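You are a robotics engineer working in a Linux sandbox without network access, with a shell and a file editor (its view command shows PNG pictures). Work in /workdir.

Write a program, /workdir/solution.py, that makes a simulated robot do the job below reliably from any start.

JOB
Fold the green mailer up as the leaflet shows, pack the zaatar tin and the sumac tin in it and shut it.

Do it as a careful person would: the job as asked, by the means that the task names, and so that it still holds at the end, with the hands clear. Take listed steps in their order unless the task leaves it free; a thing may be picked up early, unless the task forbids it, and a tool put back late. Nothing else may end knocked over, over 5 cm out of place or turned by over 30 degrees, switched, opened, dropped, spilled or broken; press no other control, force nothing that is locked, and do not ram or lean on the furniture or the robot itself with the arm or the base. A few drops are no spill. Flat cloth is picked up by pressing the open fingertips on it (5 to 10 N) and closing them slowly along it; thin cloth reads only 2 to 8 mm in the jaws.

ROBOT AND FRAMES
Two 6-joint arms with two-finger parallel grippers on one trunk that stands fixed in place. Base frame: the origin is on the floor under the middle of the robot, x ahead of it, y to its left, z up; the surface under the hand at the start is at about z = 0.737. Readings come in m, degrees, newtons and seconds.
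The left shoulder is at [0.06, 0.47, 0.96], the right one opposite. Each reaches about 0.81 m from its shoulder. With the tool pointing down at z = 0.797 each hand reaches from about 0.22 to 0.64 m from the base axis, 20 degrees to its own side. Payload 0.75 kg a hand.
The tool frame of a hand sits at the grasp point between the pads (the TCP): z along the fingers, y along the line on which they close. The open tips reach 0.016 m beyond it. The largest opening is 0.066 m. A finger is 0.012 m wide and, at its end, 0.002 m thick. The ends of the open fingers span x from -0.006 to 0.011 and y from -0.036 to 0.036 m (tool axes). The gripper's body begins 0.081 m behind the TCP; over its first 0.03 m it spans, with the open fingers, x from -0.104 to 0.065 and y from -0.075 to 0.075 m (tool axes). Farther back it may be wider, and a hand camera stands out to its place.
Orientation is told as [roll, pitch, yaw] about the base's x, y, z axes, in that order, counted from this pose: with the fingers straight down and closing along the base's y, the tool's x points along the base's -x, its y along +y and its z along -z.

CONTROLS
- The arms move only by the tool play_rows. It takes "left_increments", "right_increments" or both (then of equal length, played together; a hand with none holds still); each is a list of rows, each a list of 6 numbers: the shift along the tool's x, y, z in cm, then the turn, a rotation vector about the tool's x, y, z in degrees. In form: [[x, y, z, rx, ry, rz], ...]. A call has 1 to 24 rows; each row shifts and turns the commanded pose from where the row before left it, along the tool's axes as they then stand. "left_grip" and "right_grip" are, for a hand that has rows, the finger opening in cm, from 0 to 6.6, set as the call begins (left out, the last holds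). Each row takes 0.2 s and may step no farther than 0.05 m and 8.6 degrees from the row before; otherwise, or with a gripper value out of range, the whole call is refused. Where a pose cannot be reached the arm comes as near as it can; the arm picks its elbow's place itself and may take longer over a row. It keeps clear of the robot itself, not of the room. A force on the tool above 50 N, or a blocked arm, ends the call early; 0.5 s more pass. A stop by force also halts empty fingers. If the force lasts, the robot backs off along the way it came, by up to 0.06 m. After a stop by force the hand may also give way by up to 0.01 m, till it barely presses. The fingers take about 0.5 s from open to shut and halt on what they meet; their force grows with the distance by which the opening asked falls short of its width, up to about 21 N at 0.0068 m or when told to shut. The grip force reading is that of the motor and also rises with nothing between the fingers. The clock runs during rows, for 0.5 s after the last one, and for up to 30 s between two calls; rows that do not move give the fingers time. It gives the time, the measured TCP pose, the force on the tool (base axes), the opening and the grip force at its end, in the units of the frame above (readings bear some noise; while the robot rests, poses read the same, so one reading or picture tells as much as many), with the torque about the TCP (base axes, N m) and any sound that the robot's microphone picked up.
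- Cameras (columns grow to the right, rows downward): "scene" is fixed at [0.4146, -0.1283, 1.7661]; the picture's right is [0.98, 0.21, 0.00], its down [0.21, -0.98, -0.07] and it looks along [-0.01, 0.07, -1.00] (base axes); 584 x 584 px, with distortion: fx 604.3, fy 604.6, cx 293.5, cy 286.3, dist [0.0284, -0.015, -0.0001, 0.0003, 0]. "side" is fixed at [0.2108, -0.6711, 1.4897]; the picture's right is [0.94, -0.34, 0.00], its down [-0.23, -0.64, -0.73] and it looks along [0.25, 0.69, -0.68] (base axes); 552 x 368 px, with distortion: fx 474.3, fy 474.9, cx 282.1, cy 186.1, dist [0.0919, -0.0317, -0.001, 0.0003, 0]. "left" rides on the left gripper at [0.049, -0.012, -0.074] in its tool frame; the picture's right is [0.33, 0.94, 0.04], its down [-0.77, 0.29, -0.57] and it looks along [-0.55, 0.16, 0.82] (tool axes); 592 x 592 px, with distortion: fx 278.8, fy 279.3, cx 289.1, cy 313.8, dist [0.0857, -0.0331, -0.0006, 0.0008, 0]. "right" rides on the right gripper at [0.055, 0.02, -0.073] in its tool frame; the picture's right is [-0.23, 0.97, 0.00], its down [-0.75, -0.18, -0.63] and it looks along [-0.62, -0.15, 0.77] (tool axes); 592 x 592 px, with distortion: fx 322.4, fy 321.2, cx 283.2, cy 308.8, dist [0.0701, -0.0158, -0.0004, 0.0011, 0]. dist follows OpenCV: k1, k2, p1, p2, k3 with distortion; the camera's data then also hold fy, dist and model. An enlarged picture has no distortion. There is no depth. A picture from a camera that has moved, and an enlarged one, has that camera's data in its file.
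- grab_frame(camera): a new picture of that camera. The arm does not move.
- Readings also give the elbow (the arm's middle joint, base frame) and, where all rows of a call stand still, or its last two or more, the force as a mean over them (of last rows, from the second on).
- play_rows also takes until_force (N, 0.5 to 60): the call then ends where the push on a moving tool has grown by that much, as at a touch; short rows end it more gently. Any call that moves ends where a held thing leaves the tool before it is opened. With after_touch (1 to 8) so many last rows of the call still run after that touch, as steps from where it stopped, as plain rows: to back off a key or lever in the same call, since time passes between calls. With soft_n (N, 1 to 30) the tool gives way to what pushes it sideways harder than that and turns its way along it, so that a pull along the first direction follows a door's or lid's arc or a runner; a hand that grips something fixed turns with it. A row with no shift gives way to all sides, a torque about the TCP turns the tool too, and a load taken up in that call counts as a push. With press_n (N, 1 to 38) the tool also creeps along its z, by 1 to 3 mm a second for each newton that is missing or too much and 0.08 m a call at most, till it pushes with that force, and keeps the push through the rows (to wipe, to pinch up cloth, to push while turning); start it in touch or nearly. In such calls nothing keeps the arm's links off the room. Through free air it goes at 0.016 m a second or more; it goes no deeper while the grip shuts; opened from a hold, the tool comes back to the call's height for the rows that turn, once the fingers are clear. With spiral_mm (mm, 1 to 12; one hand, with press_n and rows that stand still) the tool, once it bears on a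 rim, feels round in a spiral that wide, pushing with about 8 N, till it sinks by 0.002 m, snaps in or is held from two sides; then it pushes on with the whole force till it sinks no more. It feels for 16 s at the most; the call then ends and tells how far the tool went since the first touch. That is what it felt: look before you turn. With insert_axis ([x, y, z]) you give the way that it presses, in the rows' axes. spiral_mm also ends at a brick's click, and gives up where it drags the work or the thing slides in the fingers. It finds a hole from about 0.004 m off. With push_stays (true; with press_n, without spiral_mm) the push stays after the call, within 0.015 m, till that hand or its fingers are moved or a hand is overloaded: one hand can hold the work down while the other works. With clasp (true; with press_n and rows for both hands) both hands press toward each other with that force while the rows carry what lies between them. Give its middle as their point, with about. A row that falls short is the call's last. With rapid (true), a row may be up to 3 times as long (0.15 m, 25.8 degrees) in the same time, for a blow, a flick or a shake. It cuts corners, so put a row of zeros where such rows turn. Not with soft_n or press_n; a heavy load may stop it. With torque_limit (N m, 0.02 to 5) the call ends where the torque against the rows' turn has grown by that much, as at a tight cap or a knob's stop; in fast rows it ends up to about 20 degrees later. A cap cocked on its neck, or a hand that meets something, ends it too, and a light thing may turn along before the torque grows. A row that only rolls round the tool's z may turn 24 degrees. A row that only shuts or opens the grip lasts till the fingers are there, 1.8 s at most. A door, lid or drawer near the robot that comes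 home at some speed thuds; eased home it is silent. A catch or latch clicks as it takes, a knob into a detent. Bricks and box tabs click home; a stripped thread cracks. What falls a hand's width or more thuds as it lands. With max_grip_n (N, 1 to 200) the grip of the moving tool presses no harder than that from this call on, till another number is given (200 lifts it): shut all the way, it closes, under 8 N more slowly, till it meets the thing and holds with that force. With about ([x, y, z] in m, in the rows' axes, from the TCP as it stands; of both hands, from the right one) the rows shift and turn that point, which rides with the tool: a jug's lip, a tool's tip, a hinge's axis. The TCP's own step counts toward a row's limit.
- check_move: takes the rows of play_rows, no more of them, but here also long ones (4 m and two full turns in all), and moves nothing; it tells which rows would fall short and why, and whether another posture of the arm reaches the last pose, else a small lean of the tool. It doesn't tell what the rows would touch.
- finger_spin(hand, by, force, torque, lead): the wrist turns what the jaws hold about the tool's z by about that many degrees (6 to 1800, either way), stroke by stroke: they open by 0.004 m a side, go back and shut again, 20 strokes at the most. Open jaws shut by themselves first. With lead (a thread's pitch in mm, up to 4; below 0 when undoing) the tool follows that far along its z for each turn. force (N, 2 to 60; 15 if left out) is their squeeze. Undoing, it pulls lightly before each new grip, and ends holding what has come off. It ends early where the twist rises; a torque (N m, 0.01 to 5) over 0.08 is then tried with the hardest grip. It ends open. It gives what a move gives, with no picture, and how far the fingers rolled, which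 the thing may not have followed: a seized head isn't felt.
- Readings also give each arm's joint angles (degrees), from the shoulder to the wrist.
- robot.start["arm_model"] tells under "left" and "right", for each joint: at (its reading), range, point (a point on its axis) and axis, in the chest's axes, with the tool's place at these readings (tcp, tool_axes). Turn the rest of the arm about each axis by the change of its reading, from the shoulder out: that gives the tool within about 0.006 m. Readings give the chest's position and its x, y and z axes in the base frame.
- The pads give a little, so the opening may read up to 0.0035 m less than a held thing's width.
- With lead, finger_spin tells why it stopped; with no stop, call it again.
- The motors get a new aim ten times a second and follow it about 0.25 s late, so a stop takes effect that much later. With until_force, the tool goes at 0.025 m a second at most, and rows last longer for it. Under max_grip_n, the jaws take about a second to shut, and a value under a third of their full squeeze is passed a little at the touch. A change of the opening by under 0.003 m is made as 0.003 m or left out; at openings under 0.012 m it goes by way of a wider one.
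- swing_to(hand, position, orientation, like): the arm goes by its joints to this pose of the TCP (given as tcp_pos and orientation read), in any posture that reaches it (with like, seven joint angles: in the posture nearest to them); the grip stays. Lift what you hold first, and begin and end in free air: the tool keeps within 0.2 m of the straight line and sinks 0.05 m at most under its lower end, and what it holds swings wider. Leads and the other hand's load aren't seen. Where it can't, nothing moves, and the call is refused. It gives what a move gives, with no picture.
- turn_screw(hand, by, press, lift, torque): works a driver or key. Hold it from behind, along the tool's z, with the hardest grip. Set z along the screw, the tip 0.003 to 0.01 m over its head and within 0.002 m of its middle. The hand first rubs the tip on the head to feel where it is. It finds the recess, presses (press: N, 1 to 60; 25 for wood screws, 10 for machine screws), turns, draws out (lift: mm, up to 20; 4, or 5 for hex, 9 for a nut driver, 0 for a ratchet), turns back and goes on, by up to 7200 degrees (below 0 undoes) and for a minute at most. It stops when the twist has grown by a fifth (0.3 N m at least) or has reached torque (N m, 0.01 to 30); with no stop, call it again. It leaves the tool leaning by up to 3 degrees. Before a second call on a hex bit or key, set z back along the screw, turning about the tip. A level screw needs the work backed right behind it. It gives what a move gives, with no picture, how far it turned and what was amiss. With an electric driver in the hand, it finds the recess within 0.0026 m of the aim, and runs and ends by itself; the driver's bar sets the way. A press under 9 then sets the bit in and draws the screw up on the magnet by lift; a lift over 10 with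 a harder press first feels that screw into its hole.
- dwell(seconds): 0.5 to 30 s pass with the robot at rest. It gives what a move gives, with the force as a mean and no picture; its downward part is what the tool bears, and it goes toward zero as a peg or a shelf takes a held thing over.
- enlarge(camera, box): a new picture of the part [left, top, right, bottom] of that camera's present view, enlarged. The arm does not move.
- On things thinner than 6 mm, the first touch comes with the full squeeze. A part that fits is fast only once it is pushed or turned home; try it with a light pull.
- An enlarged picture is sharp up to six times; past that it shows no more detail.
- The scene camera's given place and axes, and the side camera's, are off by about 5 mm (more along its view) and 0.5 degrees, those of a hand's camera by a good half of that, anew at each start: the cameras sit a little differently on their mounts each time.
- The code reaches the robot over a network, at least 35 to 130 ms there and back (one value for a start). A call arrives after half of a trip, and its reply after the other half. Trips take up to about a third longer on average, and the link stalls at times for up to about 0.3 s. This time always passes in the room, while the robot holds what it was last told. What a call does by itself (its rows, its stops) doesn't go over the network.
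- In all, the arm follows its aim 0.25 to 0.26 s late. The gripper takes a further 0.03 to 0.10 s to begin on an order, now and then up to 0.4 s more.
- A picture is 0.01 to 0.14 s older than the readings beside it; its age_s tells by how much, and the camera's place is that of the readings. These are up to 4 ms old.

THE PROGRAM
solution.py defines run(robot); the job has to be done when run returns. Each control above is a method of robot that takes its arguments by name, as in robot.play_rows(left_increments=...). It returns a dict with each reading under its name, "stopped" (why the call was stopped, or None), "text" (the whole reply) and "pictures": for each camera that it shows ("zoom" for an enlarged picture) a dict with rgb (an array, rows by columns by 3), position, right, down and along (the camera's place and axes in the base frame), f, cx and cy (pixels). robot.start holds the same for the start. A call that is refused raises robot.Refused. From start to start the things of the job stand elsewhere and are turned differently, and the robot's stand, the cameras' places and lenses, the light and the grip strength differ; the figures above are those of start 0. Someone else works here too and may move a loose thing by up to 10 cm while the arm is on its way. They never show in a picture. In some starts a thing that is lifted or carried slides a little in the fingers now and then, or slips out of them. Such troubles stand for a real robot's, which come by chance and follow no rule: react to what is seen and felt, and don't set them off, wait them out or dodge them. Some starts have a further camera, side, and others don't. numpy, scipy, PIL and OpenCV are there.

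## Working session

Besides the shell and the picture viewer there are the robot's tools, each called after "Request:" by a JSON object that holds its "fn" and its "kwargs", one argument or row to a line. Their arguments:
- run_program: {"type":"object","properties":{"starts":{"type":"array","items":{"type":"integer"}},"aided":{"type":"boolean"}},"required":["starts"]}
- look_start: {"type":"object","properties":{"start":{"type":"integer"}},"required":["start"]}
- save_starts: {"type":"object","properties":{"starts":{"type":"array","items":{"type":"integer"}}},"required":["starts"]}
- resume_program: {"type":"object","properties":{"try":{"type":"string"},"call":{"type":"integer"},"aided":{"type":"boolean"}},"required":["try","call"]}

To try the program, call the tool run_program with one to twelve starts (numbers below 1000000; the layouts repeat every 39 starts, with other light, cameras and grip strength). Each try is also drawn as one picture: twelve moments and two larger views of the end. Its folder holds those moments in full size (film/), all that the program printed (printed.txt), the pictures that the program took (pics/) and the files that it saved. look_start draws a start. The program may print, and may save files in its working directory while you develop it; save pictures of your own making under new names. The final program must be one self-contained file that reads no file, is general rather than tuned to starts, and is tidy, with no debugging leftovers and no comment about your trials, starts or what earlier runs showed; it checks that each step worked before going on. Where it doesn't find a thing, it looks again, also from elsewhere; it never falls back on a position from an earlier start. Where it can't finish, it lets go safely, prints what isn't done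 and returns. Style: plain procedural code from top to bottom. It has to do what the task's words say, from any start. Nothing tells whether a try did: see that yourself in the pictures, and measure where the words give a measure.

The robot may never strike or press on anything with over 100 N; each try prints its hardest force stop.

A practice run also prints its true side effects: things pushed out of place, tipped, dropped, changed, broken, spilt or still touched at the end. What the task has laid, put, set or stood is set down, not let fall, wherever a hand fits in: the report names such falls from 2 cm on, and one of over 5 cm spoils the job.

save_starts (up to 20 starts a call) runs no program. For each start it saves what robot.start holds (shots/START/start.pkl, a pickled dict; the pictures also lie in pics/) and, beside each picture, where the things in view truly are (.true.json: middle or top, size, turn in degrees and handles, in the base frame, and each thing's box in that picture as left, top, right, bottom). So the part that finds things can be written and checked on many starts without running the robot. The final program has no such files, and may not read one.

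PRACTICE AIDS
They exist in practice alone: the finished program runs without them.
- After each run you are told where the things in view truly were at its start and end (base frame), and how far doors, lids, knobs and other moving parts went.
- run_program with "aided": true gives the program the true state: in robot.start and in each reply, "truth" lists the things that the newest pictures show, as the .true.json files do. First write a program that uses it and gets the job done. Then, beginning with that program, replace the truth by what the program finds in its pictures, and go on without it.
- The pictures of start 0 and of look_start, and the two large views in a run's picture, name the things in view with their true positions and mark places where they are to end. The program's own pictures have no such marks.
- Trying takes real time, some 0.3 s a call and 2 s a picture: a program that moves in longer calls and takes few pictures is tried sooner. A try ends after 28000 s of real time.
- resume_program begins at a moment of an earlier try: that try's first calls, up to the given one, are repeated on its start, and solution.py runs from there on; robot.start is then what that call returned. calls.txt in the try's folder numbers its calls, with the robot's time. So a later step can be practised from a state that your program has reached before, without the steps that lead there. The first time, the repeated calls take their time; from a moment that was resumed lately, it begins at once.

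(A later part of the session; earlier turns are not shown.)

View /workdir/tmp/in462.png

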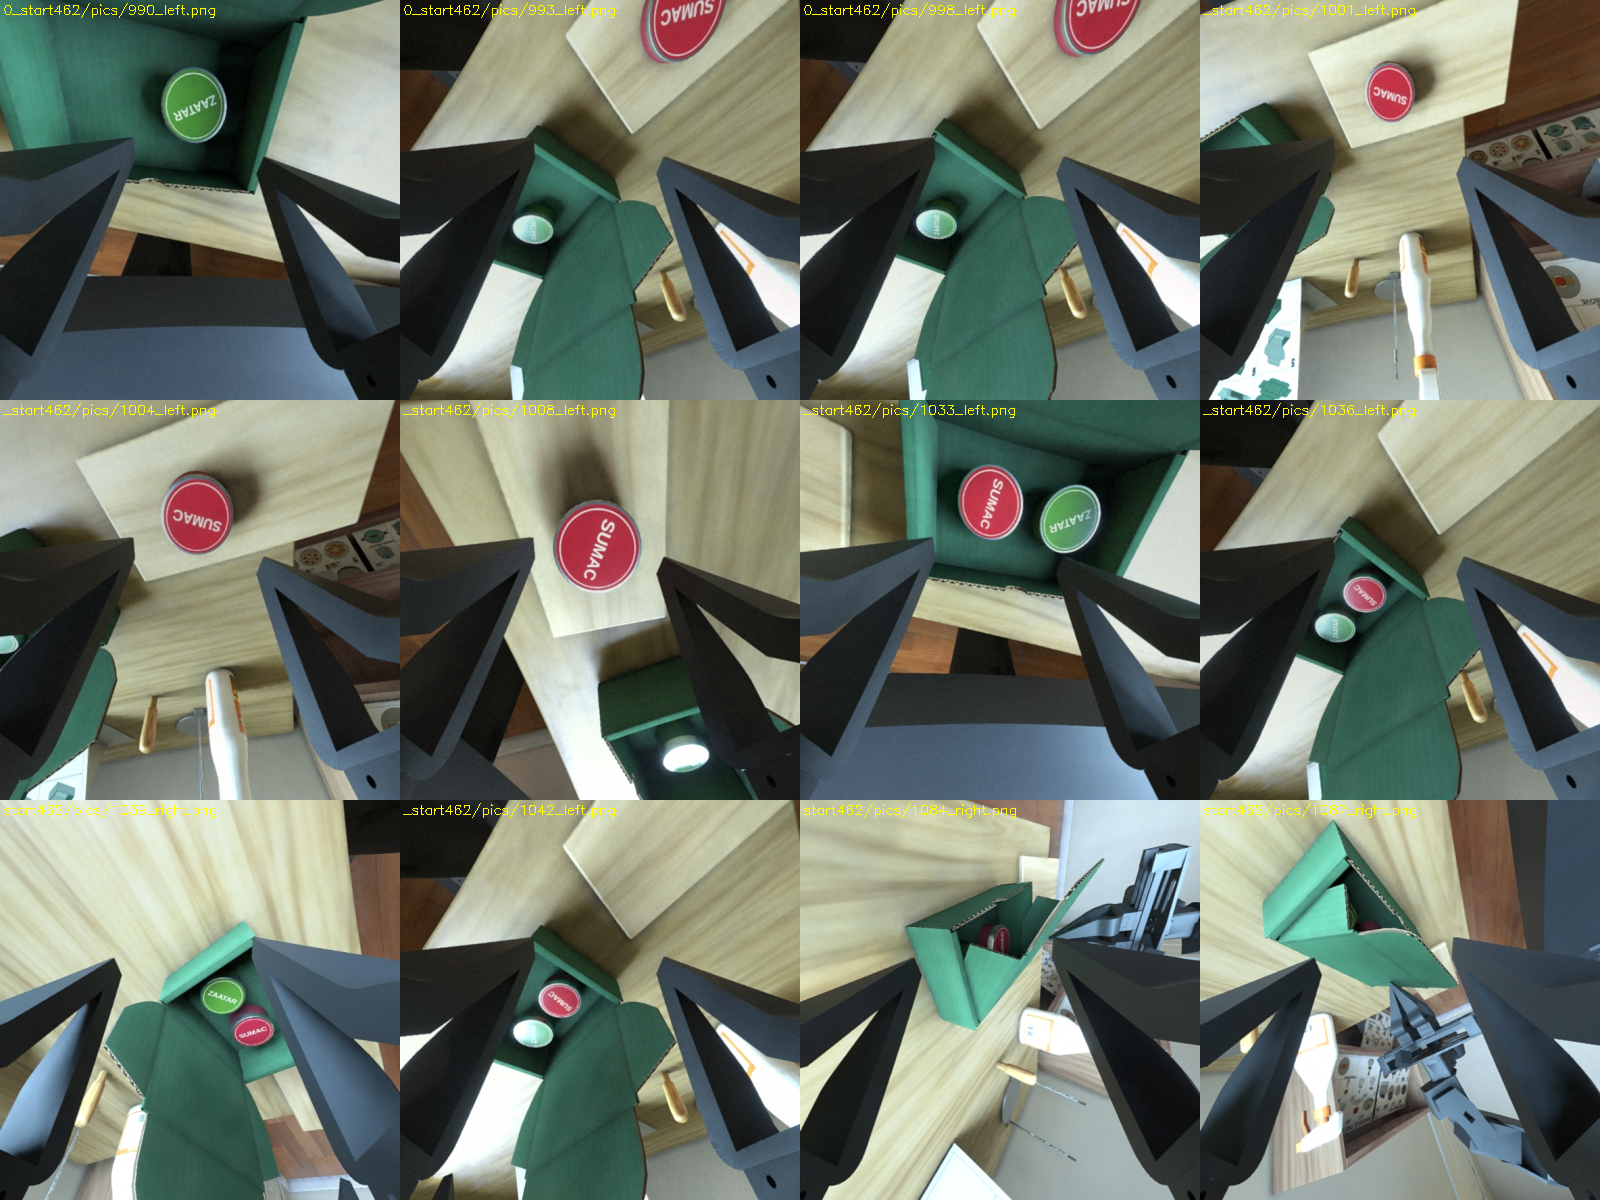

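```bash
cd /workdir && cmp solution.py runs/130_start462/solution.py && echo same; grep -n -i "truth\|DEV\|imwrite\|pickle\|np.save\|np.load\|open(\|trial\|earlier run\|start [0-9]" solution.py; grep -n "^import\|^from\|print(" solution.py; python -m pyflakes solution.py 2>/dev/null; python - <<'E'
import ast,re
s=open('/workdir/solution.py').read()
t=ast.parse(s)
for n in t.body:
    if isinstance(n,ast.FunctionDef) and len(re.findall(r'\b'+n.name+r'\b',s))<2: print('unused',n.name)
    if isinstance(n,ast.Assign):
        for x in ast.walk(n.targets[0]):
            if isinstance(x,ast.Name) and len(re.findall(r'\b'+x.id+r'\b',s))<2: print('unused',x.id)
E
tail -70 solution.py
```

```text
same
7:import re
8:from contextlib import suppress
9:from itertools import product
11:import cv2
12:import numpy as np
13:from scipy.ndimage import map_coordinates
14:from scipy.optimize import least_squares
15:from scipy.spatial.transform import Rotation
1843:            print(f"Beginning the step anew: {trouble}.")
1878:            print(f"Stopped: {trouble}. Not done:", ", ".join(title for title, *_ in STEPS[done:]))
1882:                print("The hands could not be taken clear.")
unused run
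            if abs(turn) < 22:
                return park(1)
            gone = drag_board(np.array([0, 100, 0]))  # it can be steered only over some way
        elif slides % 2 or abs(turn) > 15 or abs((azimuth(way) - heading(S["board"]) + 45) % 90 - 45) < 18:
            gone = push_board(way, turn)
        else:
            gone = drag_board(way)
    raise Failed("the board does not slide back")


def withdraw():
    """Both hands let go and rise clear of the work."""
    for side in sorted(HAND, key=lambda side: -S["force"][side][2]):
        start = here(side)
        if (S["box"] @ start)[2, 3] < S["table"] + 146 or opening(side) < 60:
            move({side: start}, grip={side: min(66, opening(side) + 12)}, rest=2)
            move({side: [shifted(back_off(start, 25), z=12), shifted(back_off(start, 45), y=20 * side, z=80)]}, 12, rest=0)


def attempt(step, *arguments):
    """Does a step. Where it fails, the hands let go and look again, and it is begun anew."""
    for again in reversed(range(6 if step is pack else 4)):
        try:
            return step(*arguments)
        except Failed as trouble:
            if not again:
                raise
            print(f"Beginning the step anew: {trouble}.")
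        withdraw()
        if S["angles"]:
            names, views = (LID, LID_VIEWS) if step in (fold_lid, close_lid) else (WALLS, VIEWS[::-1])
            for side in HAND:
                locked = as_left(side, dict.fromkeys(S["locked"]))
                look(side, {name: as_left(side)[name] for name in names if name not in locked}, views)


STEPS = [("making room for the blank", make_room),
         ("truing the arms", calibrate),
         ("lifting the back wall", lift_back_wall),
         ("creasing the back wall", crease_back_wall),
         ("raising the front wall", raise_front_wall),
         ("folding the left ears", fold_ears, 1),
         ("folding the right ears", fold_ears, -1),
         ("raising the right side wall", lift_side_wall, -1),
         ("locking the right side wall", lock_side_wall, -1),
         ("raising the left side wall", lift_side_wall, 1),
         ("locking the left side wall", lock_side_wall, 1),
         ("bringing the box to the middle", centre_box),
         ("packing the zaatar tin", pack, "zaatar"),
         ("packing the sumac tin", pack, "sumac"),
         ("folding the wings and the tuck flap", fold_lid),
         ("shutting the lid", close_lid),
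         ("pushing the mailer off the board's place", push_box_aside),
         ("putting the board back", put_board_back)]


def run(robot):
    begin(robot)
    for done, (_, step, *arguments) in enumerate(STEPS):
        try:
            attempt(step, *arguments)
        except (Failed, robot.Refused) as trouble:
            print(f"Stopped: {trouble}. Not done:", ", ".join(title for title, *_ in STEPS[done:]))
            try:
                withdraw()
            except (Failed, robot.Refused):
                print("The hands could not be taken clear.")
            return
```

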